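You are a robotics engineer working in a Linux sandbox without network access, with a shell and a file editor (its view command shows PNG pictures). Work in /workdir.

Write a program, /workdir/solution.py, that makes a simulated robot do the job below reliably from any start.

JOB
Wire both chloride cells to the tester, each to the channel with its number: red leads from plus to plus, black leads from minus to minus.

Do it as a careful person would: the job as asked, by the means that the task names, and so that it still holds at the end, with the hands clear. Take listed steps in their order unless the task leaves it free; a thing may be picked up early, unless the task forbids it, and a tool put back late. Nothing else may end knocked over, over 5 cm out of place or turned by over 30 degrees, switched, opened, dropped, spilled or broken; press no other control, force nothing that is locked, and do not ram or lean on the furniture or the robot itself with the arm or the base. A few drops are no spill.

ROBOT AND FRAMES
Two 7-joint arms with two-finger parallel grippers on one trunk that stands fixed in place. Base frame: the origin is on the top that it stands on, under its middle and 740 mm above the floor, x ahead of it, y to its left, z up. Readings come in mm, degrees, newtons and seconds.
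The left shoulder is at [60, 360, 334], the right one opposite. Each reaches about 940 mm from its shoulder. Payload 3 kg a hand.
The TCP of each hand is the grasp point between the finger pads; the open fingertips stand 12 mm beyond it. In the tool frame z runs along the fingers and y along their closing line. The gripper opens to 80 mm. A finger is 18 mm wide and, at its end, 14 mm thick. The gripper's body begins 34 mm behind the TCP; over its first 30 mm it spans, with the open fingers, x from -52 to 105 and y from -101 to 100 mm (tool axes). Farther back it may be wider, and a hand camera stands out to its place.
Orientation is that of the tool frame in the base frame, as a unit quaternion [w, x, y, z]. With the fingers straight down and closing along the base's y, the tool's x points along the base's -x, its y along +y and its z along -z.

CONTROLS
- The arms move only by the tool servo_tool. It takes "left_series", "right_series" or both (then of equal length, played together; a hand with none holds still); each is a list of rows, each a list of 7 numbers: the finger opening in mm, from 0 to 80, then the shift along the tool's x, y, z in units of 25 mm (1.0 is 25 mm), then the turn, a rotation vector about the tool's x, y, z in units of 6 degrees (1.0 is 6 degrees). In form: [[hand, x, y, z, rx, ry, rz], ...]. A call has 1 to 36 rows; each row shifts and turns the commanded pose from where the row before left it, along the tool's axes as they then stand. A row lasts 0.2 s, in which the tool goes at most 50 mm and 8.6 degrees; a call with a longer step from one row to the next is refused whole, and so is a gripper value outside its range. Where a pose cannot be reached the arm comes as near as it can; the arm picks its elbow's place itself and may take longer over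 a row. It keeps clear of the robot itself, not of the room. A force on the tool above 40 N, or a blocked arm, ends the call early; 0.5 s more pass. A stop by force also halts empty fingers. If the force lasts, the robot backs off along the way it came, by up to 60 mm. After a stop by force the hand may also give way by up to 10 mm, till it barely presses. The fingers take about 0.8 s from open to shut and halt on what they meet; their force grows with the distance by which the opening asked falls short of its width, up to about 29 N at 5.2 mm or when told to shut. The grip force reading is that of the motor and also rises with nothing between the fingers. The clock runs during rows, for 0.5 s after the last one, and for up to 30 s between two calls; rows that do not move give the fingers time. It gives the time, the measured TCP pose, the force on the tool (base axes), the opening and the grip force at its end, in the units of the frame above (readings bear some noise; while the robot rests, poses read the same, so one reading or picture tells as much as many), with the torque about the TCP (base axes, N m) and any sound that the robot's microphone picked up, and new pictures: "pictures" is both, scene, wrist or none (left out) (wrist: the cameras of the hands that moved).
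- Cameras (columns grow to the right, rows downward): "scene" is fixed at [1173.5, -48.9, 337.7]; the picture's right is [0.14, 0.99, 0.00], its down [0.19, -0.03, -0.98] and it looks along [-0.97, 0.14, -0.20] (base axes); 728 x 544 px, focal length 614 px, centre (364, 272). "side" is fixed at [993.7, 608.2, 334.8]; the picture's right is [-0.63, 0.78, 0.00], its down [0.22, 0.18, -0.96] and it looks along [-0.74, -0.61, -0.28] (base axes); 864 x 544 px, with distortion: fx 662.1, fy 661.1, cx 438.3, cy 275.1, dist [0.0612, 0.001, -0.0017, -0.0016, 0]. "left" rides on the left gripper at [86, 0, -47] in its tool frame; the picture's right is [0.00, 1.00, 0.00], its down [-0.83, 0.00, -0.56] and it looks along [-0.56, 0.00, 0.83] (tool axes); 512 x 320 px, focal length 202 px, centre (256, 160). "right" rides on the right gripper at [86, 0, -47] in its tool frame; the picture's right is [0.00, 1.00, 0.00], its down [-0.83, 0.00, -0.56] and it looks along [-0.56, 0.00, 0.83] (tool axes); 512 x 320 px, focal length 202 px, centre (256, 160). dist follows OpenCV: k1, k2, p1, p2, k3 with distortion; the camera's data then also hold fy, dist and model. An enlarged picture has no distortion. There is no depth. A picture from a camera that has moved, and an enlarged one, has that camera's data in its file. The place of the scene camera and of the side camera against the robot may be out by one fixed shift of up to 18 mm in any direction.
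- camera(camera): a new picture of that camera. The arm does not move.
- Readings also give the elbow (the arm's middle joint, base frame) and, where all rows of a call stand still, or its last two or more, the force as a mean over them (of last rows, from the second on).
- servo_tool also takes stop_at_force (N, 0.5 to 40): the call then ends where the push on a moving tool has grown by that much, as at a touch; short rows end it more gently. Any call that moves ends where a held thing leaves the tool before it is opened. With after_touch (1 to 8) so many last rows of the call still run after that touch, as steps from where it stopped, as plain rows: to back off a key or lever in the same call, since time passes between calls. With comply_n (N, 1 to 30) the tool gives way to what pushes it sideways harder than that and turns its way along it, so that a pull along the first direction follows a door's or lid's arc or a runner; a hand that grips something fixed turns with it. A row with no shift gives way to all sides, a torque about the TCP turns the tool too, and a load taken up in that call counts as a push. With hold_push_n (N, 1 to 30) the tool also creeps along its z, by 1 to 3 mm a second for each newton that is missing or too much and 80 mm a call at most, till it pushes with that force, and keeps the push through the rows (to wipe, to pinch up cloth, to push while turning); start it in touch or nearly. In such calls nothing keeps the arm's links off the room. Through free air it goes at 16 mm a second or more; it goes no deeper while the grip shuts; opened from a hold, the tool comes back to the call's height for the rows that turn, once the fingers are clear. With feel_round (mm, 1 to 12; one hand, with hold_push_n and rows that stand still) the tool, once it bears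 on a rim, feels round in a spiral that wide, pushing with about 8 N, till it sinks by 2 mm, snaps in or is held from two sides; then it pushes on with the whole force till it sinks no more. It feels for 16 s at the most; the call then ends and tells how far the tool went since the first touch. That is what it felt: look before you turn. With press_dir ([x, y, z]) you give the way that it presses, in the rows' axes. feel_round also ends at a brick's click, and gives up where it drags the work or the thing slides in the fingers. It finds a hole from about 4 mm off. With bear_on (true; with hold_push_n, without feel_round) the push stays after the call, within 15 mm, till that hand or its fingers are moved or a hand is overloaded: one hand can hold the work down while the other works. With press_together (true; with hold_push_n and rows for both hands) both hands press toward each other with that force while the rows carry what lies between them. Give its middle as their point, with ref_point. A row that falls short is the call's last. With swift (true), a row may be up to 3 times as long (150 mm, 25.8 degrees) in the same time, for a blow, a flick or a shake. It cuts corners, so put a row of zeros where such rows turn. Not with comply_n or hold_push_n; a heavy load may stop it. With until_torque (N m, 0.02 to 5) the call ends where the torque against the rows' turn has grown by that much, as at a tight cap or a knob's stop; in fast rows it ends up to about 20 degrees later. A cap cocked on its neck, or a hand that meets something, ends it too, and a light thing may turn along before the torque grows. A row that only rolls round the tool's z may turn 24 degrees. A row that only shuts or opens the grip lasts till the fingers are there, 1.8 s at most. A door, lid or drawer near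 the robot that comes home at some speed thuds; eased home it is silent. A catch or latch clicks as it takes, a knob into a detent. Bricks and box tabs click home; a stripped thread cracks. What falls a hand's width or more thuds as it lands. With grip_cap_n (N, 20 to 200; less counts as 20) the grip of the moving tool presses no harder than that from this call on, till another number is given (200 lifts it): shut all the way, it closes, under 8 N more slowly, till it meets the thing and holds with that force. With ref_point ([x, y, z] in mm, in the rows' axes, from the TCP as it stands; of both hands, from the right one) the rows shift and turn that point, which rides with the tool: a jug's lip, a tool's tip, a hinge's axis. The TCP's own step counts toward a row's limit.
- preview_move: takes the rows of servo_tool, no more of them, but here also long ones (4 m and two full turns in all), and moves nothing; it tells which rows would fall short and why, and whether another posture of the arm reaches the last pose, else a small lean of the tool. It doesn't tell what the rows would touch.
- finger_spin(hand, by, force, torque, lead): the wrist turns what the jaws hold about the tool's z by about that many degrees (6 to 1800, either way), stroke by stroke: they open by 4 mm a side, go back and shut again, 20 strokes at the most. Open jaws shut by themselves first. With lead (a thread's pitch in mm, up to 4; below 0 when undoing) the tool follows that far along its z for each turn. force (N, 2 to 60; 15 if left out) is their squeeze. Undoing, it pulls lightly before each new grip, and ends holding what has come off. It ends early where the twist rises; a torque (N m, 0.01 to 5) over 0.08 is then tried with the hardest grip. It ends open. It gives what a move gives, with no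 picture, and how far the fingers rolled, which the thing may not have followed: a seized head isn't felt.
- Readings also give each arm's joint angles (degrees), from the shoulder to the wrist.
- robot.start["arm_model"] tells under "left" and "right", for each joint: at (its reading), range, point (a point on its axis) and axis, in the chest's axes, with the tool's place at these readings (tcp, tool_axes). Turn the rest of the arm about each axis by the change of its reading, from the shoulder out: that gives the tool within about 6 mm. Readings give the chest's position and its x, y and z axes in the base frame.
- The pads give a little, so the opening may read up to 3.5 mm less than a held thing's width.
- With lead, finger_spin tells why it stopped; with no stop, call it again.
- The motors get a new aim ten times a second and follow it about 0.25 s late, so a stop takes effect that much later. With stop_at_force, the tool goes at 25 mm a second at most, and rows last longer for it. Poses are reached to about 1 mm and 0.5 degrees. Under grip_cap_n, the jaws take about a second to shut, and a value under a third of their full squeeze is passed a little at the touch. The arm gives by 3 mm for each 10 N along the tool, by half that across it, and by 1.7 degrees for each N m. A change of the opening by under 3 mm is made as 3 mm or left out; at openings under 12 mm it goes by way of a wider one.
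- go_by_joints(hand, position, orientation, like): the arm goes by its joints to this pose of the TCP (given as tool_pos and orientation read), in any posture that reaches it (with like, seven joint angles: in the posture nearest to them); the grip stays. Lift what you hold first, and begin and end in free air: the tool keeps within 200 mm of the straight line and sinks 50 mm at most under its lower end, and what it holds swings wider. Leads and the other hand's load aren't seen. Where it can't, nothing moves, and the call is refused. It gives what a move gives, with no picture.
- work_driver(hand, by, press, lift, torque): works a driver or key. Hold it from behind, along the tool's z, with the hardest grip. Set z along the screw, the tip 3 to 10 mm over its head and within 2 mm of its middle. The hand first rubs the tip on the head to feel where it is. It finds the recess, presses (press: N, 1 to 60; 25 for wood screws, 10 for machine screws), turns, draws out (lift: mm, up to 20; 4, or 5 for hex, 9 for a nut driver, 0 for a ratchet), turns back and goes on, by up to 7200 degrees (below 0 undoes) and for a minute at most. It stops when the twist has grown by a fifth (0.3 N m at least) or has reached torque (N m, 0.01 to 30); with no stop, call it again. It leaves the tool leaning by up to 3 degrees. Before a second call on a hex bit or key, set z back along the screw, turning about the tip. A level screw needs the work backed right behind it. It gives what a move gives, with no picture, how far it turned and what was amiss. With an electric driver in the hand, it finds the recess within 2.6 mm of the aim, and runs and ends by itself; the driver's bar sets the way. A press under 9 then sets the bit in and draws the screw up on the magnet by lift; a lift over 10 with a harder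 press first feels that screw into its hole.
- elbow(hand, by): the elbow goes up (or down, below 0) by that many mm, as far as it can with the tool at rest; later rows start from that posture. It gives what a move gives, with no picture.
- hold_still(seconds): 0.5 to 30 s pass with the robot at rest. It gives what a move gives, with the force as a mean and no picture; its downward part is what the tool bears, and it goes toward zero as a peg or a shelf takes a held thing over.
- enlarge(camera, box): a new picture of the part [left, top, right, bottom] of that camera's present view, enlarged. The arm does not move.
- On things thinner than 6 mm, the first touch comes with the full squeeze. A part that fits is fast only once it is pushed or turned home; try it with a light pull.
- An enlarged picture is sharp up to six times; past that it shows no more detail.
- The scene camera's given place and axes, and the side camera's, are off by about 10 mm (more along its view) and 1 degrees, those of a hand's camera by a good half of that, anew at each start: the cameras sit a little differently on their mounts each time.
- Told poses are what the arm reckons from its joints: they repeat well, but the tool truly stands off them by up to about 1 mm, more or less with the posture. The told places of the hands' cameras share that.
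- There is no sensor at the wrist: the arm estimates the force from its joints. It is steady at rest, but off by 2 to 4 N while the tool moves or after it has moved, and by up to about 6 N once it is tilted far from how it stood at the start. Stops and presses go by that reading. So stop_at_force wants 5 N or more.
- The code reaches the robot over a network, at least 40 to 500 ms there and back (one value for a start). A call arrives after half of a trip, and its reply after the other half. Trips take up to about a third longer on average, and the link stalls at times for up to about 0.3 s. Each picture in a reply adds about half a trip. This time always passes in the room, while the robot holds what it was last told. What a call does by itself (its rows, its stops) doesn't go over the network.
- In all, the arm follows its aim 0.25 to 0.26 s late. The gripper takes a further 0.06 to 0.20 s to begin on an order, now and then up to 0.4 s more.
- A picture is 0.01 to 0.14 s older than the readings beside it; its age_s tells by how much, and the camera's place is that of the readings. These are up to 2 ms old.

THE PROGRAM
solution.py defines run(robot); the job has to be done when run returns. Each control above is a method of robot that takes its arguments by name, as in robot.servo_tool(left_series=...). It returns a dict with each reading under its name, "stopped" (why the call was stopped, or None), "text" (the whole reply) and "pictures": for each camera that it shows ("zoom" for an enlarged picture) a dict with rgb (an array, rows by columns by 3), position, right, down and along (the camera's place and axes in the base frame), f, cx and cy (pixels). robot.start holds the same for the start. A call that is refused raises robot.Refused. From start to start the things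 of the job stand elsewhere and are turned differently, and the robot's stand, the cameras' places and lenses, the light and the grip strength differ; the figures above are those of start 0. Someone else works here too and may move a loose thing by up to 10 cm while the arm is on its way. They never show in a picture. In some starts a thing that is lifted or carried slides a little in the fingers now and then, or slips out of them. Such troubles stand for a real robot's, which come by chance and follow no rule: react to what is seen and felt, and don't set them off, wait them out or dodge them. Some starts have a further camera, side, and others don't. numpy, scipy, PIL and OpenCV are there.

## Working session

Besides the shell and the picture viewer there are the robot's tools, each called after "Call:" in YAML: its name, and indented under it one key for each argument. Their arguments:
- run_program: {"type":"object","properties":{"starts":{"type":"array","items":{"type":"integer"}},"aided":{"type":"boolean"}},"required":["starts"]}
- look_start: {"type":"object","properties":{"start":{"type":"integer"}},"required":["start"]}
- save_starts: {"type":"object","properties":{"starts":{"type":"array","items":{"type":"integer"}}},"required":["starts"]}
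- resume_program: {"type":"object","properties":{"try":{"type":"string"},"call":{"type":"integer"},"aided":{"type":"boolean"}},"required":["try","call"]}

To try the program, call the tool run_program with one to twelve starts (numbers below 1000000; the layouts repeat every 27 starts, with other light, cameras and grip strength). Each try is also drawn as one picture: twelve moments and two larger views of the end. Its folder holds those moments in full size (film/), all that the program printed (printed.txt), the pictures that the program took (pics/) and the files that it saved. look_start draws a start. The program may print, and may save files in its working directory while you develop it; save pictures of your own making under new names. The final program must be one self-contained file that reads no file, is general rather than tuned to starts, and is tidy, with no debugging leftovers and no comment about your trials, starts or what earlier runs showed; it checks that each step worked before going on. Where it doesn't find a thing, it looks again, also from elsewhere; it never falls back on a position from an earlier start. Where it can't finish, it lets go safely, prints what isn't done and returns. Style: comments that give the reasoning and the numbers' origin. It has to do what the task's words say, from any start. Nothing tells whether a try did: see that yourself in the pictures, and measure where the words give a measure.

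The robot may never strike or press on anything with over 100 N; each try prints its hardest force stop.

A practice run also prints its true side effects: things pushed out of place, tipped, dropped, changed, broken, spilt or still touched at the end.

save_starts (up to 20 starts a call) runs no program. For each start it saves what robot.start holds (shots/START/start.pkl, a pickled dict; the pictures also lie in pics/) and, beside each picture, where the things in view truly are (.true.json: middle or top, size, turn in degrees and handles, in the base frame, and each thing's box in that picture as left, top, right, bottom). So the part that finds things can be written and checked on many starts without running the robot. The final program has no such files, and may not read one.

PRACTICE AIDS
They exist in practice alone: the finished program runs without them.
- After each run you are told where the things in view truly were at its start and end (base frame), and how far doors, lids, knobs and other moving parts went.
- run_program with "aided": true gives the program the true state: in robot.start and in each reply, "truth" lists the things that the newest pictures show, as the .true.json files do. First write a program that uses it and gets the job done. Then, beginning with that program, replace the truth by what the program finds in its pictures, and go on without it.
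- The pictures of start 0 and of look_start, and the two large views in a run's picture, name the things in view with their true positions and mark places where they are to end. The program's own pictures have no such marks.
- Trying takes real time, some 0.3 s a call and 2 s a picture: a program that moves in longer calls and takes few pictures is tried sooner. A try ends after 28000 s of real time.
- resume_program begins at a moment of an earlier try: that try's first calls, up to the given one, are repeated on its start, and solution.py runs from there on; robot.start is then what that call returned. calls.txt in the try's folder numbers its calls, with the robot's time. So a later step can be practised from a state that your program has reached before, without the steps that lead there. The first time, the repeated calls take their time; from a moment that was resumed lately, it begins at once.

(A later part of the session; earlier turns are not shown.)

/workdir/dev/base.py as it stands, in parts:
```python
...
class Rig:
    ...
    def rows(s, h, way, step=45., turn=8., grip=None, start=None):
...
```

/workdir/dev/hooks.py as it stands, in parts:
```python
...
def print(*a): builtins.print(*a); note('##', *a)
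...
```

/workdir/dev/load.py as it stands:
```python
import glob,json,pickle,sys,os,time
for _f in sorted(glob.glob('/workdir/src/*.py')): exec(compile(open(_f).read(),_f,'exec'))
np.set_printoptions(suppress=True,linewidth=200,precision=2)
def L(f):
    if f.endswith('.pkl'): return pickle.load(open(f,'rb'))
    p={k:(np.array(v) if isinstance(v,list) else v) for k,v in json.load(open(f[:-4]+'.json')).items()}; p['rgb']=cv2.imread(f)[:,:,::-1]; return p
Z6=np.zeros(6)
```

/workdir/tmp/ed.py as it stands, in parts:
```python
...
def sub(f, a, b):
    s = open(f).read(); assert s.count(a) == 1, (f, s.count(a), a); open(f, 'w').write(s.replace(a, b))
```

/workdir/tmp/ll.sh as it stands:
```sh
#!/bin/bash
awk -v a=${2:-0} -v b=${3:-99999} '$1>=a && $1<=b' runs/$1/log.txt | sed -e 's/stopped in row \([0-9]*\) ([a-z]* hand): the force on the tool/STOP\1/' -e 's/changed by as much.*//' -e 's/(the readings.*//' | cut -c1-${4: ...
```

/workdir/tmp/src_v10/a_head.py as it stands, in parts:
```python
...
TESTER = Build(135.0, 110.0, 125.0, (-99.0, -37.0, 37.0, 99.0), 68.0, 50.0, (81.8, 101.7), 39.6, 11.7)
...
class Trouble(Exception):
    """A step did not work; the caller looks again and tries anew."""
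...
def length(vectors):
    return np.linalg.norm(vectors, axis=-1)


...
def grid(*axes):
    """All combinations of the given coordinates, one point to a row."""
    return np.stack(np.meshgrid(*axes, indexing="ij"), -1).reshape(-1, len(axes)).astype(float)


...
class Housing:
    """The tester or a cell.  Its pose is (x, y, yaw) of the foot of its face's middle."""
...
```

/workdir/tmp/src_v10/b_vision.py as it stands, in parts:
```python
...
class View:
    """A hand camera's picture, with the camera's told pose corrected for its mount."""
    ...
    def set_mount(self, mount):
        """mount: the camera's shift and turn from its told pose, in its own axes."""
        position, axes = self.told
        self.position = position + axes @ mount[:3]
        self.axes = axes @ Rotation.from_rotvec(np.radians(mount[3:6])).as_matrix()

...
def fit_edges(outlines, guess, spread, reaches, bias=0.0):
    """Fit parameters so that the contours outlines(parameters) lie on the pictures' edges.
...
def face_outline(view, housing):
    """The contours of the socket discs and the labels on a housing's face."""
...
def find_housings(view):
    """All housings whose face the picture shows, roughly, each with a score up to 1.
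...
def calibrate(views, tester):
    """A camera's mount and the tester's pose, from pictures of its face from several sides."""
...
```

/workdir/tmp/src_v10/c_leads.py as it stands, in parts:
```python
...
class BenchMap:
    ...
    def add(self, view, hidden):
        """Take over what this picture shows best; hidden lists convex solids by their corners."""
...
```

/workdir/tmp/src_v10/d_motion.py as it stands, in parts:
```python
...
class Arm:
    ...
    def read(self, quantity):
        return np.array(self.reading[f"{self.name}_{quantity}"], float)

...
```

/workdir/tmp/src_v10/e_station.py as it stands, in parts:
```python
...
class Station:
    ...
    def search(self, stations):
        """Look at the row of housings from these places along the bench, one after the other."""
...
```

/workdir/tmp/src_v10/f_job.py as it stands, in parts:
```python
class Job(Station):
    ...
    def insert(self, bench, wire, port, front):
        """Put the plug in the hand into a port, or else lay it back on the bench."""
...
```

```bash
cd /workdir && cat src/b_vision.py && tmp/lg.sh 035_start135 0 60 150 && python tmp/view.py tmp/v.png 4 $(ls runs/035_start135/v00[6-9]*.pkl runs/035_start135/v01[0-3]*.pkl | head -8)
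```

```text
# ------------------------------------------------------------------------------ pictures

class View:
    """A hand camera's picture, with the camera's told pose corrected for its mount."""

    def __init__(self, picture, mount):
        self.rgb = np.asarray(picture["rgb"], np.float32)
        self.f = picture["f"]
        self.centre = np.array([picture["cx"], picture["cy"]])
        self.size = np.array(self.rgb.shape[1::-1])
        u, _, vt = np.linalg.svd(np.stack([picture["right"], picture["down"], picture["along"]], 1))
        self.told = np.asarray(picture["position"], float), u @ vt
        self.set_mount(mount)
        # A lens blurs light, not its gamma code, so edges lie true only in linear light.
        # Green is low on red, black and blue alike and high on bench and housings.
        self.light = cv2.GaussianBlur((self.rgb[..., 1] / 255) ** 2.3, (0, 0), 0.7)

    def set_mount(self, mount):
        """mount: the camera's shift and turn from its told pose, in its own axes."""
        position, axes = self.told
        self.position = position + axes @ mount[:3]
        self.axes = axes @ Rotation.from_rotvec(np.radians(mount[3:6])).as_matrix()

    def project(self, points):
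        local = (points - self.position) @ self.axes
        return local[..., :2] / np.maximum(local[..., 2:], 1.0) * self.f + self.centre

    def at_height(self, pixels, z):
        """Where the rays through these pixels meet the level z."""
        flat = (np.asarray(pixels, float) - self.centre) / self.f
        rays = np.concatenate([flat, np.ones_like(flat[..., :1])], -1) @ self.axes.T
        return self.position + rays * (z - self.position[2]) / np.minimum(rays[..., 2:], -1e-3)

    def shows(self, pixels, margin=0.0):
        return np.all((pixels >= margin) & (pixels <= self.size - margin), -1)

    def outline(self, points, tangents, outward):
        """A contour in space as pixels, and its outward normals in the picture."""
        pixels = self.project(points)
        along = unit(self.project(points + 0.1 * tangents) - pixels)
        normals = along[:, ::-1] * [1, -1]
        side = np.sum((self.project(points + 0.1 * outward) - pixels) * normals, 1)
        return self, pixels, normals * np.where(side < 0, -1, 1)[:, None]

    def balanced(self):
        """The picture over its median colour: bench and housings, which fill it, become 1."""
        return self.rgb / np.median(self.rgb[::4, ::4].reshape(-1, 3), 0)


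def sample(image, pixels, order=1):
    """Pixel coordinates count from the picture's corner, so centres lie at halves."""
    return map_coordinates(image, [pixels[..., 1] - 0.5, pixels[..., 0] - 0.5], order=order, mode="nearest")


def ramp(values, low, high):
    return np.clip((values - low) / (high - low), 0, 1)


def excess(a, b):
    """By how much one colour channel exceeds another, whatever the brightness."""
    return (a - b) / (a + b + 0.1)


def find_edges(view, pixels, normals, reach):
    """The steepest step from dark to light along each normal: its offset, and if it is real."""
    step = 0.5
    offsets = np.arange(-reach - 2.0, reach + 2.01, step)
    profiles = sample(view.light, pixels[:, None] + normals[:, None] * offsets[:, None], order=3)
    slopes = np.gradient(profiles, axis=1)
    rows = np.arange(len(pixels))
    best = slopes[:, 4:-4].argmax(1) + 4
    before, peak, after = (slopes[rows, best + k] for k in (-1, 0, 1))
    fraction = 0.5 * (before - after) / np.minimum(before - 2 * peak + after, -1e-9)
    dark, light = profiles[rows, best - 4], profiles[rows, best + 4]
    real = (peak >= before) & (peak >= after) & (light > 1.35 * dark + 0.008) & view.shows(pixels, 3)
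    return offsets[best] + step * np.clip(fraction, -1, 1), real


def fit_edges(outlines, guess, spread, reaches, bias=0.0):
    """Fit parameters so that the contours outlines(parameters) lie on the pictures' edges.

    The search narrows over reaches (pixels).  spread tells how far each parameter may well
    be from its guess.  Cauchy weights discount hidden parts and strange edges.  Returns the
    parameters and each contour point's remaining offset (NaN where no edge was found).
    """
    def pixels(values):
        return np.vstack([outline[1] for outline in outlines(values)])

    guess, spread = np.array(guess, float), np.array(spread, float)
    values = guess.copy()
    for reach in reaches:
        contours = outlines(values)
        offsets, real = map(np.concatenate, zip(*(find_edges(*c, reach) for c in contours)))
        offsets = offsets - bias
        real &= np.isfinite(offsets)
        offsets = np.where(real, offsets, 0.0)
        normals = np.vstack([c[2] for c in contours])
        start = pixels(values)
        slopes = np.stack([np.sum((pixels(values + 0.01 * e) - start) * normals, 1) / 0.01
                           for e in np.eye(len(values))], 1)
        change = np.zeros(len(values))
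        for scale in np.geomspace(reach, max(reach / 6, 0.4), 8):
            weights = real / (1 + ((offsets - slopes @ change) / scale) ** 2)
            matrix = slopes.T @ (slopes * weights[:, None]) + np.diag(spread ** -2)
            change = np.linalg.solve(matrix, slopes.T @ (weights * offsets) + (guess - values) / spread ** 2)
        values = values + change
    return values, np.where(real, offsets - slopes @ change, np.nan)


# ------------------------------------------------------------------------------ housings

def face_outline(view, housing):
    """The contours of the socket discs and the labels on a housing's face."""
    b = housing.build
    angles = np.linspace(0, 2 * np.pi, 32, endpoint=False)
    ring = np.c_[np.cos(angles), np.sin(angles)]
    points = [[side, SOCKET_Z] + DISC_RADIUS * ring for side in b.sockets]
    normals = [ring] * len(b.sockets)
    for middle, sign in itertools.product((-b.label_at, b.label_at), (-1, 1)):
        points.append(grid(middle + np.linspace(-0.85, 0.85, 14) * b.label_half, [b.label_z[sign > 0]]))
        normals.append(np.tile([0, sign], (14, 1)))
        if b is TESTER:          # a cell's labels run right to the edges of its blocks
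            points.append(grid([middle + sign * b.label_half], np.mean(b.label_z) + np.linspace(-5, 5, 5)))
            normals.append(np.tile([sign, 0], (5, 1)))
    points, normals = np.vstack(points), np.vstack(normals)
    sideways = heading(housing.yaw + 90)
    return view.outline(housing.place(np.c_[np.zeros(len(points)), points]),
                        np.outer(normals[:, 0], UP) - np.outer(normals[:, 1], sideways),
                        np.outer(normals[:, 0], sideways) + np.outer(normals[:, 1], UP))


def fit_housing(view, housing, slack):
    """The housing as this picture shows it within about slack mm, or None if it does not."""
    distance = length(housing.place([0, 0, SOCKET_Z]) - view.position)
    reach = max(slack * view.f / distance, 4.0)
    pose, misses = fit_edges(lambda p: [face_outline(view, Housing(housing.build, p))], housing.pose,
                             [slack, slack, slack / 2], [reach, reach * 0.7, reach / 2, 3, 2])
    fitted = Housing(housing.build, pose)
    shown = view.shows(face_outline(view, fitted)[1], 3)
    matched = np.abs(misses) < 1.0
    # A seated plug and its cord may hide a third of a disc, so half of the contour will do.
    return fitted if matched.sum() >= max(20, 0.5 * shown.sum()) else None


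def face_pattern(build):
    """Points on a face by the colour that they must have."""
    label = np.vstack([grid([0], m + np.linspace(-0.85, 0.85, 7) * build.label_half,
                            np.mean(build.label_z) + np.array([-6, 0, 6]))
                       for m in (-build.label_at, build.label_at)])
    black, red = (grid([0], np.add.outer(build.sockets[k::2], [-7, 7]).ravel(), SOCKET_Z + np.array([-3, 4]))
                  for k in (0, 1))
    plain = grid([0], np.add.outer(build.sockets, [-18, 18]).ravel(), [SOCKET_Z - 10, SOCKET_Z + 10])
    return {"left label": label[:21], "right label": label[21:], "black": black, "red": red, "plain": plain}


def find_housings(view):
    """All housings whose face the picture shows, roughly, each with a score up to 1.

    Each blue patch is tried as a label and each red one as a plus socket, of either build
    and at every yaw.  Varying its height allows for a camera up to 20 mm off its told place.
    """
    r, g, b = cv2.split(cv2.GaussianBlur(view.balanced(), (0, 0), 0.6))
    # From afar the white lettering runs into the labels and leaves them a pale blue.
    blue = cv2.morphologyEx(ramp(excess(b, r), 0.06, 0.14), cv2.MORPH_CLOSE, np.ones((5, 5)))
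    red = ramp(excess(r, g), 0.1, 0.3)
    dark = ramp(g / (cv2.dilate(g, np.ones((15, 15))) + 0.01), 0.7, 0.45)
    colours = {"left label": blue, "right label": blue, "red": red,
               "black": dark * (1 - red), "plain": (1 - dark) * (1 - red) * (1 - blue)}
    found = []
    for build in (TESTER, CELL):
        pattern = face_pattern(build)
        for mask, places, z in ((blue, (-build.label_at, build.label_at), np.mean(build.label_z)),
                                (red, build.sockets[1::2], SOCKET_Z)):
            _, _, stats, centres = cv2.connectedComponentsWithStats((mask > 0.5).astype(np.uint8))
            yaws, sides, lifts = grid(np.arange(-70, 71, 2.5), places, np.arange(-18, 19, 6)).T
            sideways = np.c_[-np.sin(np.radians(yaws)), np.cos(np.radians(yaws)), 0 * yaws]
            for centre in centres[1:][stats[1:, cv2.CC_STAT_AREA] > 25] + 0.5:
                feet = view.at_height(centre, (z + lifts)[:, None]) - sides[:, None] * sideways - z * UP
                shares = []
                for name, points in pattern.items():
                    pixels = view.project(feet[:, None] + points[:, 1:2] * sideways[:, None] + points[:, 2:] * UP)
                    shares.append(np.mean(sample(colours[name], pixels) * view.shows(pixels), 1))
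                scores = (np.mean(shares, 0) + np.min(shares, 0)) / 2 - np.abs(lifts) / 1000
                best = scores.argmax()
                # The varied height stood for the camera's error: go back to the true height.
                foot = view.at_height(view.project(feet[best] + z * UP), z)
                if scores[best] > 0.65:
                    found.append((float(scores[best]), Housing(build, [*foot[:2], yaws[best]])))
    return distinct(found)


def distinct(scored):
    """The best of each group of housings that stand in one place."""
    kept = []
    for score, housing in sorted(scored, key=lambda item: -item[0]):
        if all(length(housing.pose[:2] - other.pose[:2]) > 110 for _, other in kept):
            kept.append((score, housing))
    return kept


def calibrate(views, tester):
    """A camera's mount and the tester's pose, from pictures of its face from several sides."""
    def outlines(values):
        for view in views:
            view.set_mount(values[:6])
        return [face_outline(view, Housing(TESTER, values[6:])) for view in views]

    best = None
    for along in (0.0, 12.0, -12.0):     # a mount is worst along the line of sight
        values, misses = fit_edges(outlines, [0, 0, along, 0, 0, 0, *tester.pose],
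                                   [8, 8, 12, 1, 1, 1, 30, 30, 5], [20, 16, 12, 8, 5, 3, 2])
        share = np.mean(np.abs(misses) < 1.0)
        if best is None or share > best[0]:
            best = share, values
    share, values = best
    if share < 0.6:
        raise Trouble("the tester's face does not fit the calibration pictures")
    outlines(values)
    return values[:6], Housing(TESTER, values[6:])


# The strokes of a bold 1 and 2, in units of the digit's height from its middle (y downward).
GLYPHS = (([(-0.24, -0.26), (0.02, -0.42), (0.02, 0.42)], [(-0.24, 0.43), (0.25, 0.43)]),
          ([(-0.23, -0.26), (-0.15, -0.39), (0.0, -0.43), (0.15, -0.39), (0.22, -0.24), (0.15, -0.06),
            (-0.13, 0.18), (-0.25, 0.42), (0.26, 0.42)],))


def looks_like_two(view, housing, side):
    """Above 0 if the label on this side (-1 or 1) ends in a 2, below 0 if in a 1."""
    b = housing.build
    scale = 40               # samples to the digit's height
    sideways = side * b.label_at + b.digit_at + np.arange(-24, 25) * b.digit_height / scale
    heights = np.mean(b.label_z) - np.arange(-30, 31) * b.digit_height / scale
    patch = sample(view.rgb[..., 0], view.project(housing.place(grid([0], sideways, heights))))
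    patch = patch.reshape(len(sideways), len(heights)).T.astype(np.float32)
    matches = []
    for strokes in GLYPHS:
        ink = np.zeros((47, 35), np.float32)
        cv2.polylines(ink, [np.int32(np.round(np.array(s) * scale + [17, 23])) for s in strokes], False, 1.0, 6)
        matches.append(cv2.matchTemplate(patch, cv2.GaussianBlur(ink, (0, 0), 2.5), cv2.TM_CCOEFF_NORMED).max())
    return matches[1] - matches[0]
  18.9 c12 v5 calibrate [[view, view, view, view], H[321.9  47.4   0. ]] -> [[ 1.6 -5.1  4.8 -0.1  0.1  0.1], H[315.4  50.2  -0.7]]
  23.1 c16 v7 find_cell [-1] -> [H[ 300.1 -202.9    1.6], view]
  36.2 c25 v11 calibrate [[view, view, view, view], H[315.4  50.2  -0.7]] !! the tester's face does not fit the calibration pictures
  36.2 c25 v11 survey [] !! the tester's face does not fit the calibration pictures
  36.2 c25 v11 ## survey: the tester's face does not fit the calibration pictures
  54.5 c37 v16 calibrate [[view, view, view, view], H[316.5  50.1   0. ]] -> [[ 2.7 -5.3  4.3 -0.2  0.1 -0.5], H[315.1  50.5  -0.1]]
  58.7 c41 v18 find_cell [-1] -> [H[ 299.8 -202.     2.3], view]
```

View /workdir/tmp/v.png

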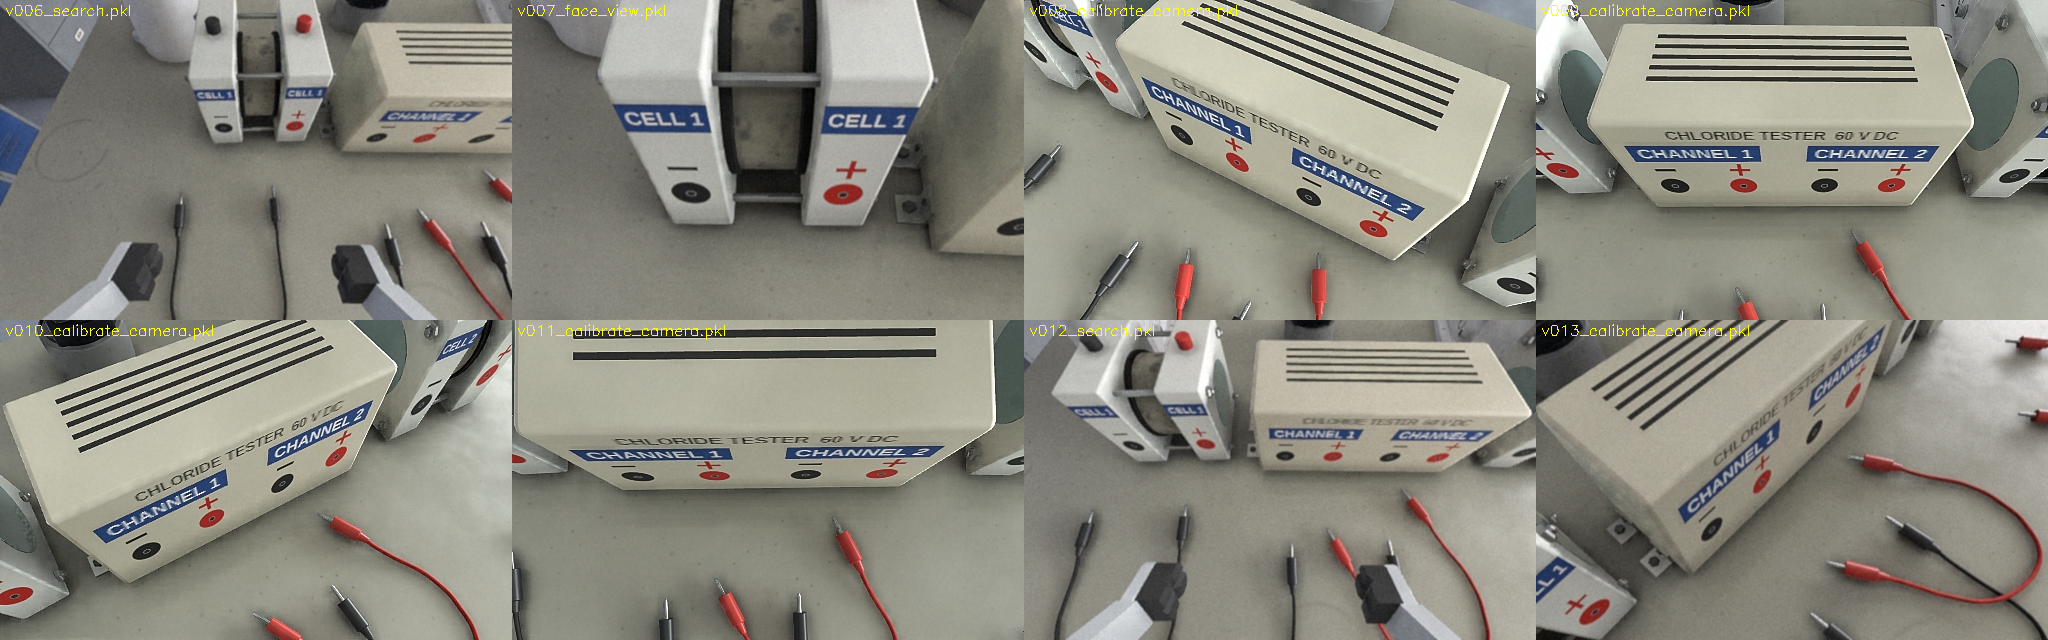

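```bash
cd /workdir && cat > tmp/cal1.py <<'E'
exec(open('/workdir/dev/load.py').read())
def load(run,ns): return [View(L(glob.glob(f'runs/{run}/v{n:03d}_*.pkl')[0]),Z6) for n in ns]
def fit(views,guess,spread,reaches):
    def outlines(values):
        for view in views: view.set_mount(values[:6])
        return [face_outline(view, Housing(TESTER, values[6:])) for view in views]
    v,m=fit_edges(outlines,guess,spread,reaches); return v,np.mean(np.abs(m)<1),np.mean(np.abs(m).reshape(len(views),-1)<1,1)
if __name__=='__main__':
  for ns in ((8,9,10,11),(2,3,4,5),(13,14,15,16)):
    views=load('035_start135',ns); res=[]
    for m in grid([-10,0,10],[-10,0,10],[-12,0,12]):
        res.append((*fit(views,[*m,0,0,0,315.4,50.2,-0.7],[8,8,12,1,1,1,30,30,5],[20,16,12,8,5,3,2]),m))
    res.sort(key=lambda r:-r[1])
    for r in res[:2]+[r for r in res if not r[3][:2].any()]: print(r[3],r[0],round(r[1],2),r[2])
    print(np.round([r[1] for r in res],2))
E
python tmp/cal1.py
```

```text
[-10. -10. -12.] [  3.5  -10.4  -10.26  -0.03   0.91  -0.07 315.59  48.73  -0.09] 1.0 [1. 1. 1. 1.]
[  0. -10. -12.] [  3.59 -10.41 -10.26  -0.03   0.9   -0.09 315.59  48.74  -0.06] 1.0 [1. 1. 1. 1.]
[  0.   0. -12.] [ -1.72 -48.37 -51.84 -12.61   2.65  -1.19 316.24  51.38   1.36] 0.27 [0.11 0.25 0.13 0.58]
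[0. 0. 0.] [  6.91 -59.   -56.03 -12.57  -0.24   1.28 304.74  51.99  -1.72] 0.22 [0.11 0.12 0.14 0.5 ]
[ 0.  0. 12.] [  9.71 -55.17 -39.61 -13.65  -0.79   1.24 315.41  57.35  -1.98] 0.18 [0.1  0.19 0.12 0.31]
[1.   1.   1.   1.   1.   0.28 0.28 0.27 0.27 0.27 0.26 0.26 0.22 0.22 0.22 0.2  0.2  0.2  0.19 0.19 0.18 0.18 0.17 0.15 0.15 0.15 0.14]
[-10. -10. -12.] [  1.49  -5.09   4.8   -0.08   0.11   0.08 315.38  50.16  -0.77] 1.0 [1. 1. 1. 1.]
[-10. -10.   0.] [  1.48  -5.09   4.81  -0.08   0.12   0.08 315.38  50.16  -0.77] 1.0 [1. 1. 1. 1.]
[  0.   0. -12.] [  1.57  -5.06   4.78  -0.07   0.1    0.06 315.38  50.17  -0.75] 1.0 [1. 1. 1. 1.]
[0. 0. 0.] [  1.56  -5.06   4.79  -0.07   0.11   0.07 315.38  50.17  -0.75] 1.0 [1. 1. 1. 1.]
[ 0.  0. 12.] [  1.55  -5.05   4.8   -0.07   0.11   0.07 315.38  50.17  -0.75] 1.0 [1. 1. 1. 1.]
[1.   1.   1.   1.   1.   1.   1.   1.   1.   1.   1.   1.   1.   1.   1.   1.   1.   1.   1.   1.   1.   1.   0.24 0.23 0.23 0.21 0.2 ]
[-10. -10. -12.] [  2.68  -5.29   4.32  -0.19   0.07  -0.5  315.13  50.46  -0.16] 1.0 [1. 1. 1. 1.]
[-10. -10.   0.] [  2.67  -5.28   4.33  -0.19   0.07  -0.5  315.13  50.46  -0.16] 1.0 [1. 1. 1. 1.]
[  0.   0. -12.] [  2.75  -5.26   4.31  -0.18   0.06  -0.51 315.12  50.46  -0.15] 1.0 [1. 1. 1. 1.]
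[0. 0. 0.] [  2.74  -5.25   4.32  -0.18   0.06  -0.51 315.12  50.46  -0.15] 1.0 [1. 1. 1. 1.]
[ 0.  0. 12.] [  2.73  -5.25   4.33  -0.18   0.07  -0.51 315.13  50.46  -0.15] 1.0 [1. 1. 1. 1.]
[1.   1.   1.   1.   1.   1.   1.   1.   1.   1.   1.   1.   1.   1.   1.   1.   1.   1.   1.   1.   1.   1.   0.94 0.26 0.25 0.22 0.21]
```

```bash
cd /workdir && python - <<'E'
import re,glob,numpy as np
M={}
for f in glob.glob('runs/0[23]*/log.txt'):
    n=int(re.search(r'start(\d+)',f)[1]); k=0
    for l in open(f):
        m=re.search(r' calibrate .*-> \[\[([^\]]*)\]',l)
        if m and k<2: M[n,k]=np.array(m[1].split(),float); k+=1
A=np.array(list(M.values())); np.set_printoptions(precision=1,suppress=True)
print(len(A),A.std(0),np.abs(A).max(0)); print(np.sort(np.abs(A[:,1]))[-8:],np.sort(np.abs(A[:,2]))[-8:],np.sort(np.abs(A[:,0]))[-8:])
E
python - <<'E'
import sys; sys.path.insert(0,'/workdir/tmp')
from ed import sub
sub('/workdir/src/b_vision.py','''    best = None
    for along in (0.0, 12.0, -12.0):     # a mount is worst along the line of sight
        values, misses = fit_edges(outlines, [0, 0, along, 0, 0, 0, *tester.pose],
                                   [8, 8, 12, 1, 1, 1, 30, 30, 5], [20, 16, 12, 8, 5, 3, 2])
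        share = np.mean(np.abs(misses) < 1.0)
        if best is None or share > best[0]:
            best = share, values
    share, values = best
    if share < 0.6:
        raise Trouble("the tester's face does not fit the calibration pictures")
    outlines(values)
    return values[:6], Housing(TESTER, values[6:])
''','''    # From a guess that is 10 mm off, the contours may settle on the lettering.  That matches
    # a third of their points at most, and the true fit nearly all.
    for shift in sorted(grid([0, -10, 10], [0, -7, 7, -14, 14], [0, -12, 12, -24, 24]), key=length):
        values, misses = fit_edges(outlines, [*shift, 0, 0, 0, *tester.pose],
                                   [8, 8, 12, 1, 1, 1, 30, 30, 5], [20, 16, 12, 8, 5, 3, 2])
        if np.mean(np.abs(misses) < 1.0) > 0.85:
            outlines(values)
            return values[:6], Housing(TESTER, values[6:])
    raise Trouble("the tester's face does not fit the calibration pictures")
''')
E
cd /workdir && cat > tmp/cal2.py <<'E'
exec(open('/workdir/tmp/cal1.py').read().split("if __name__")[0])
import re
_fe=fit_edges; cnt=[0]; last=[0]
def fit_edges(*a,**k):
    cnt[0]+=1; r=_fe(*a,**k); last[0]=np.mean(np.abs(r[1])<1); return r
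done=set(); rng=np.random.default_rng(0); shares=[]; tries=[]; syn=[]
for f in sorted(glob.glob('runs/02[4-9]*/log.txt')+glob.glob('runs/03*/log.txt')):
    run=f.split('/')[1]; n=run.split('start')[1]
    if n in done: continue
    ls=[m for l in open(f) for m in [re.search(r' v(\d+) calibrate \[\[.*H\[([^\]]*)\]\] (?:-> \[\[([^\]]*)\]|!!)',l)] if m][:2]
    if ls: done.add(n)
    for k,m in enumerate(ls):
        v=int(m[1]); views=load(run,range(v-3,v+1)); T=Housing(TESTER,np.array(m[2].split(),float)); cnt[0]=0
        try: mo,H=calibrate(views,T)
        except Trouble: print(run,k,'FAIL'); continue
        shares.append(last[0]); tries.append(cnt[0])
        if m[3] and np.abs(mo-np.array(m[3].split(),float)).max()>0.7: print(run,k,mo,m[3],last[0])
        # synthetic: a mount twice as bad as usual
        want=rng.normal(size=3)*[7,7,12]
        ps=[L(glob.glob(f'runs/{run}/v{i:03d}_*.pkl')[0]) for i in ([v-4] if k==0 else [])+list(range(v-3,v+1))]
        for p in ps: p['position']=p['position']+np.stack([p['right'],p['down'],p['along']],1)@(mo[:3]-want)
        vs=[View(p,Z6) for p in ps]; cnt[0]=0
        if k==0:
            T=next((h for _,h in find_housings(vs[0]) if h.build is TESTER),None)
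            if T is None: print(run,'not found',want); continue
        try: m2,H2=calibrate(vs[-4:],T); syn.append(cnt[0]); assert length(m2[:3]-want)<1.5,(m2,want,last)
        except Trouble: print(run,k,'SYN FAIL',want,T.pose)
        except AssertionError as e: print(run,k,e)
print(len(shares),np.sort(shares)[:8],np.sort(tries)[-8:],np.sort(syn)[-15:])
E
time python tmp/cal2.py
```

```text
140 [3.6 3.6 7.  0.4 0.4 0.4] [11.8  9.6 22.8  1.2  1.2  1.3]
[6.7 6.8 7.  7.5 7.8 8.  8.2 9.6] [13.6 14.5 14.5 15.  15.9 16.  16.5 22.8] [ 7.2  7.2  7.3  7.4  7.6  8.3  8.3 11.8]
028_start84 not found [ 5.64 -3.33  1.96]
112 [0.92 0.95 0.97 0.97 0.97 0.97 0.97 0.98] [ 1  1  1  1  1  2  2 12] [ 1  1  1  1  1  1  1  1  2  2  2  2  2  4 30]
real	0m56.099s
user	0m55.124s
sys	0m0.240s
```

```bash
cd /workdir && python - <<'E'
import sys; sys.path.insert(0,'/workdir/tmp')
from ed import sub
sub('/workdir/src/b_vision.py','''    for shift in sorted(grid([0, -10, 10], [0, -7, 7, -14, 14], [0, -12, 12, -24, 24]), key=length):
''','''    fits = []
    for shift in sorted(grid([0, -10, 10], [0, -7, 7, -14, 14], [0, -12, 12, -24, 24]), key=length):
''')
sub('/workdir/src/b_vision.py','''        if np.mean(np.abs(misses) < 1.0) > 0.85:
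            outlines(values)
            return values[:6], Housing(TESTER, values[6:])
    raise Trouble("the tester's face does not fit the calibration pictures")
''','''        fits.append((np.mean(np.abs(misses) < 1.0), values))
        if fits[-1][0] > 0.95:
            break
    share, values = max(fits, key=lambda fit: fit[0])
    if share < 0.6:
        raise Trouble("the tester's face does not fit the calibration pictures")
    outlines(values)
    return values[:6], Housing(TESTER, values[6:])
''')
E
cat > tmp/fh.py <<'E'
exec(open('/workdir/dev/load.py').read())
import re
done=set(); rows=[]
for f in sorted(glob.glob('runs/02[4-9]*/log.txt')+glob.glob('runs/03*/log.txt')):
    run=f.split('/')[1]; n=run.split('start')[1]
    s=open(f).read()
    if n in done or ' survey [] -> ' not in s: continue
    done.add(n); vend=int(re.search(r' v(\d+) survey \[\] -> ',s)[1]); out=[]
    for g in sorted(glob.glob(f'runs/{run}/v*_search.pkl')):
        if int(g.split('/v')[1][:3])>vend: break
        p=L(g); r=find_housings(View(p,p['mount'])); first=not p['mount'].any()
        out.append(round(max([sc for sc,h in r if (h.build is TESTER)==first],default=0),2))
    rows.append((min(out),run,out))
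for r in sorted(rows)[:14]: print(r[1:])
print(len(rows))
E
python tmp/fh.py
```

```text
('035_start138', [0, 0, 0.98, 1.0, 0.98])
('028_start84', [0.66, 1.0, 1.0])
('035_start136', [0.69, 0.99, 0.97])
('026_start82', [0.7, 0.99, 0.95])
('024_start57', [0.71, 1.0, 0.99])
('028_start109', [0.72, 1.0, 1.0])
('026_start70', [0.73, 1.0, 1.0])
('028_start42', [0.77, 0.99, 0.99])
('035_start143', [0.77, 1.0, 0.93])
('024_start55', [0.82, 1.0, 1.0])
('026_start62', [0.82, 1.0, 0.98])
('024_start83', [0.99, 1.0, 0.88])
('034_start21', [0.99, 1.0, 0.88])
('024_start56', [0.99, 1.0, 0.89])
55
```

```bash
cd /workdir && t=$(grep '## connect' runs/035_start138/log.txt | awk '{print int($1)}'); tmp/ll.sh 035_start138 $((t-28)) $t 140 | grep -v -E 'in_the_way|tangle|loose_ends' | tail -14; grep -E 'push_again|push_home.*False|inspect.*-> ([2-9]|1[0-9]|None)' runs/035_start138/log.txt | cut -c1-120; t=$(grep '## connect' runs/035_start158/log.txt | awk '{print int($1)}'); tmp/ll.sh 035_start158 $((t-75)) $((t-40)) 140 | grep -v -E 'in_the_way|tangle|loose_ends|settle|move<find_hole' | tail -16
```

```text
 424.4 c220 v55      l move<travel<hover_look 11 [451.7 186.9  88.8] y-60.1 l40.2 w79.6 F [ 0.2  0.2 -0.1]  
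 424.4 c221 v56 hover_look [, Plug(r [455.6 211.2] -102 s1.00)] -> [Plug(r [455.3 213.2] -96 s1.00), True]
 424.4 c221 v56 tug_grip [, Wire(cell 1 plus), Plug(r [455.3 213.2] -96 s1.00)] -> Grip(Pose([440.3 118.4  14.4] y-86 l20) b100 y0 p108)
 424.4 c221 v56 free_place [, Wire(cell 1 plus), [455.3 112.1], Grip(Pose([440.3 118.4  14.4] y-86 l20) b100 y0 p108), ] -> Pose([547.6  28.
 428.8 c222 v56      l move<travel<pinch 8 [441.1 118.1  26.9] y-85.7 l20.0 w23.8 F [-3.2  1.7  0.7]  
 431.5 c223 v56      l nudge<pinch 12 [440.  118.3  14.6] y-85.7 l20.0 w23.8 F [-2.9  0.2  1.5] STOP10 
 433.0 c224 v56      l grip<pinch 3 [440.  118.3  14.6] y-85.7 l20.0 w2.0 F [-2.7  0.4  1. ]  
 433.0 c224 v56 pinch [Pose([440.3 118.4  14.4] y-86 l20)] -> None
 436.7 c225 v56      l nudge<draw<tug 13 [425.5  45.2  19.9] y-85.7 l20.0 w2.0 F [ 0.3  2.3 -0.8]  
 443.7 c226 v56      l move<travel<set_down 19 [517.5  28.4  73. ] y-10.4 l20.4 w2.0 F [-4.  -2.3 -1.4] STOP16 
 448.2 c227 v56      l nudge<set_down<tug 19 [516.3  27.7  17. ] y-10.6 l20.5 w2.0 F [-4.5 -2.1  2. ]  
 450.6 c228 v56      l grip<let_go<set_down 3 [515.6  26.5  17. ] y-10.6 l20.5 w24.2 F [-0.3  0.7  0.6]  
 293.1 c155 v40 push_home [channel 2 plus, [12.5 -0.5 22. ]] -> False
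 298.1 c160 v42 inspect [channel 2 plus] -> 3.8
 300.5 c161 v42      l move<travel<push_again 5 [344.2 248.5  73.6] y-0.0 l40.0 w24.2 F [ 1.5 -1.   0. ]  
 302.6 c162 v42      l nudge<push_again 7 [344.6 248.5  52.7] y-0.0 l40.1 w24.2 F [-0.1 -1.1  0.7]  
 303.7 c163 v42      l settle<push_again 2 [344.7 248.7  53.8] y0.0 l39.5 w24.2 F [-0.3 -0.8  1.4]  
 304.8 c164 v42      l settle<push_again 2 [343.9 247.7  53.5] y-0.0 l40.1 w24.2 F [-0.9 -0.9 -0.1]  
 305.9 c165 v42      l settle<push_again 2 [344.  248.6  53.6] y0.4 l40.0 w24.2 F [-0.8 -0.7 -1.2]  
 307.4 c166 v42      l grip<push_again 3 [344.  248.5  53.6] y0.5 l40.0 w10.9 F [-0.6 -0.9 -1.3]  
 323.1 c173 v42      l grip<let_go<push_again 3 [339.1 248.5  53.9] y0.3 l39.4 w24.2 F [ 0.3 -1.1 -1.6]  
 324.6 c174 v42      l move<let_go<push_again 4 [359.  248.8  82.5] y0.3 l39.9 w24.2 F [-1.9 -1.  -1.3]  
 324.6 c174 v42 push_again [channel 2 plus, 3.8] -> None
 212.8 c123 v37 plug_grip [, Plug(b [375.5   6.5] 0 s0.89)] -> None
 212.8 c123 v37 plug_grip [, Plug(b [ 391.6 -103.9] -6 s0.85)] -> Pose([ 416.2 -106.2   15. ] y14 l40)
 212.8 c123 v37 choose [, Wire(channel 2 minus), [Plug(b [375.5   6.5] 0 s0.89), Plug(b [ 391.6 -103.9] -6 s0.85)], None] -> Plug(b [ 391.6 
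 218.3 c124 v37      l move<travel<hover_look 8 [ 416.6 -106.6   90. ] y-5.5 l40.2 w79.8 F [-0.8  4.1  2. ]  
 218.3 c125 v38 hover_look [, Plug(b [ 391.6 -103.9] -6 s0.85)] -> [Plug(b [ 391.  -102.8] -6 s1.00), True]
 218.3 c125 v38 plug_grip [, Plug(b [ 391.  -102.8] -6 s1.00)] -> Pose([ 412.7 -105.3   15. ] y-16 l40)
 221.1 c126 v38      l move<travel<pinch 5 [ 412.1 -105.3   26.5] y-16.3 l40.1 w23.7 F [-2.4  4.3  1.8]  
 223.8 c127 v38      l nudge<pinch 11 [ 412.4 -105.5   15.6] y-16.3 l40.0 w23.7 F [-0.3  3.5  3.2] STOP10 
 225.2 c128 v38      l grip<pinch 3 [ 412.4 -105.5   15.6] y-16.3 l40.0 w12.0 F [-0.4  3.3  3. ]  
 225.2 c128 v38 pinch [Pose([ 412.7 -105.3   15. ] y-16 l40), [10.4, 13.6]] -> None
 229.2 c129 v38      l move<travel<line_up 7 [ 395.3 -113.7   73.9] y-0.2 l39.9 w11.8 F [ 0.3  3.8 -0.2]  
 229.2 c130 v39 follow_housing [H[ 313.2 -150.6    0.1]] -> None
 231.7 c131 v39      l move<line_up 4 [ 360.4 -114.    53.9] y0.2 l39.9 w11.8 F [-1.   1.9  0.5]  
 231.7 c132 v40 fit_held [view, Plug(b [ 338.8 -113.8] 0 s1.00)] -> [ 338.1 -114.3   44.7]
 231.7 c132 v40 line_up [channel 2 minus, [10.7  0.3 20.9]] -> [11.3 -0.2 21.3]
 235.1 c134 v40      l nudge<find_hole 9 [ 352.7 -112.8   54.9] y0.3 l39.9 w11.8 F [-0.2  2.2  1.4] STOP7 
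```

```bash
cd /workdir && cat dev/hooks.py && cat build.sh && wc -l src/*.py
```

```text
# ---- development hooks
import pickle, sys, time as _time, builtins
np.set_printoptions(suppress=True, precision=1, linewidth=250)
_n = [0]; _t = [0.0]; _calls = [0]
_log = open('log.txt', 'w', buffering=1)
def note(*a): builtins.print(f'{_t[0]:6.1f} c{_calls[0]} v{_n[0]}', *a, file=_log)
def print(*a): builtins.print(*a); note('##', *a)
_call = Arm.call
def _call2(self, control, **k):
    try: r = _call(self, control, **k)
    except Trouble as e: note('   REFUSED', e); raise
    _calls[0] += 1
    if _t[0] > 1150: raise SystemError('too long')
    if 'time_s' in r and f'{self.name}_tool_pos' in r:
        _t[0] = r['time_s']; old = self.reading; self.reading = r; p = self.pose
        f = sys._getframe(1); names = []
        while f and len(names) < 4: names.append(f.f_code.co_name); f = f.f_back
        note('    ', self.name[0], '<'.join(n for n in names if n not in ('play', 'wrapped')), len(k.get(self.name + '_series', [])), p.position, f'y{p.yaw:.1f} l{p.lean:.1f} w{self.width} F', self.read('contact_force'), r.get('stopped') or '', r.get('heard') or '')
        self.reading = old
    return r
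Arm.call = _call2
_look = Arm.look
def _look2(self, at=None, zoom=1.0):
    v = _look(self, at, zoom); _n[0] += 1
    tag = sys._getframe(1).f_code.co_name
    pickle.dump(dict(rgb=v.rgb.astype(np.uint8), f=v.f, cx=v.centre[0], cy=v.centre[1], position=v.told[0], right=v.told[1][:, 0], down=v.told[1][:, 1], along=v.told[1][:, 2],
                     mount=self.mount.copy(), tool=self.pose.position, axes=self.axes, width=self.width, time=self.reading['time_s'], at=at,
                     housings=[(h.build is TESTER, h.pose.copy()) for h in _job[0].housings] if _job else None), open(f'v{_n[0]:03d}_{tag}.pkl', 'wb'))
    return v
Arm.look = _look2
_job = []
def _show(x):
    if isinstance(x, Plug): return f'Plug({x.colour[0]} {x.front[:2]} {x.yaw:.0f} s{x.score:.2f})'
    if isinstance(x, Pose): return f'Pose({x.position} y{x.yaw:.0f} l{x.lean:.0f})'
    if isinstance(x, Grip): return f'Grip({_show(x.pose)} b{x.back:.0f} y{x.yaw:.0f} p{x.pull:.0f})'
    if isinstance(x, Crossing): return f'X({x.upper.colour} on top at {x.place}{" LINKED" * x.linked})'
    if isinstance(x, Port): return x.name
    if isinstance(x, Wire): return 'Wire(' + x.ports[0].name + ')'
    if isinstance(x, Housing): return f'H{x.pose}'
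    if isinstance(x, (list, tuple)): return '[' + ', '.join(map(_show, x)) + ']'
    if isinstance(x, BenchMap): return ''
    if isinstance(x, (float, np.floating)): return f'{x:.1f}'
    if isinstance(x, View): return 'view'
    if isinstance(x, Arm): return x.name
    if callable(x): return ''
    return str(x)
def _wrap(cls, name):
    fn = getattr(cls, name) if cls else globals()[name]
    def wrapped(*a, **k):
        if cls and not _job: _job.append(a[0])
        shown = _show(a[1:] if cls else a)
        try: r = fn(*a, **k)
        except Trouble as e: note(name, shown, '!!', e); raise
        note(name, shown, '->', _show(r)); return r
    wrapped.__name__ = name
    if cls: setattr(cls, name, wrapped)
    else: globals()[name] = wrapped
for _name in 'survey find_cell drag relocate find_lead plug_grip tug_grip pinch free_place tug hover_look follow_housing line_up find_hole push_home inspect lay_back confirm push_again draw_out in_the_way put_back work lift_off part reel_in choose tangle swing_out make_way'.split():
    if hasattr(Job, _name): _wrap(Job, _name)
for _name in 'fit_held calibrate'.split(): _wrap(None, _name)
_le = Job.loose_ends
def _le2(self, bench, wire):
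    r = _le(self, bench, wire)
    im = np.full((*bench.SIZE, 3), 255.); im -= bench.ink['black'][..., None] * 255; im -= bench.ink['red'][..., None] * [255, 255, 0]
    im = (im.clip(0, 255) * (.8 + .2 * bench.seen[..., None])).astype(np.uint8)
    P = lambda x: tuple(int(v) for v in (x[:2] - bench.ORIGIN)[::-1])
    for p in r: cv2.arrowedLine(im, P(p.at(30)), P(p.at(-18)), (255, 120, 0), 2)
    c = np.flatnonzero(bench.seen.any(0))
    cv2.imwrite(f'm{_n[0]:03d}.png', im[60:560, c[0]:c[-1]])
    note('loose_ends', _show([bench, wire, r]))
    return r
Job.loose_ends = _le2

FLIP = True
_al = Job.allot_leads
def allot_leads(self):
    _al(self)
    if FLIP: self.use(next(a for a in self.arms if a is not self.arm)); self.map_bench([self.tester.pose[1] + 250 * self.arm.side])
Job.allot_leads = allot_leads
#!/bin/bash
cd /workdir
if [ "$1" = final ]; then cat src/*.py > solution.py; else cat src/*.py dev/hooks.py $1 > solution.py; fi
python -c "import solution" && wc -l solution.py; rm -rf __pycache__
  136 src/a_head.py
  245 src/b_vision.py
  311 src/c_leads.py
  197 src/d_motion.py
  307 src/e_station.py
  679 src/f_job.py
 1875 total
```

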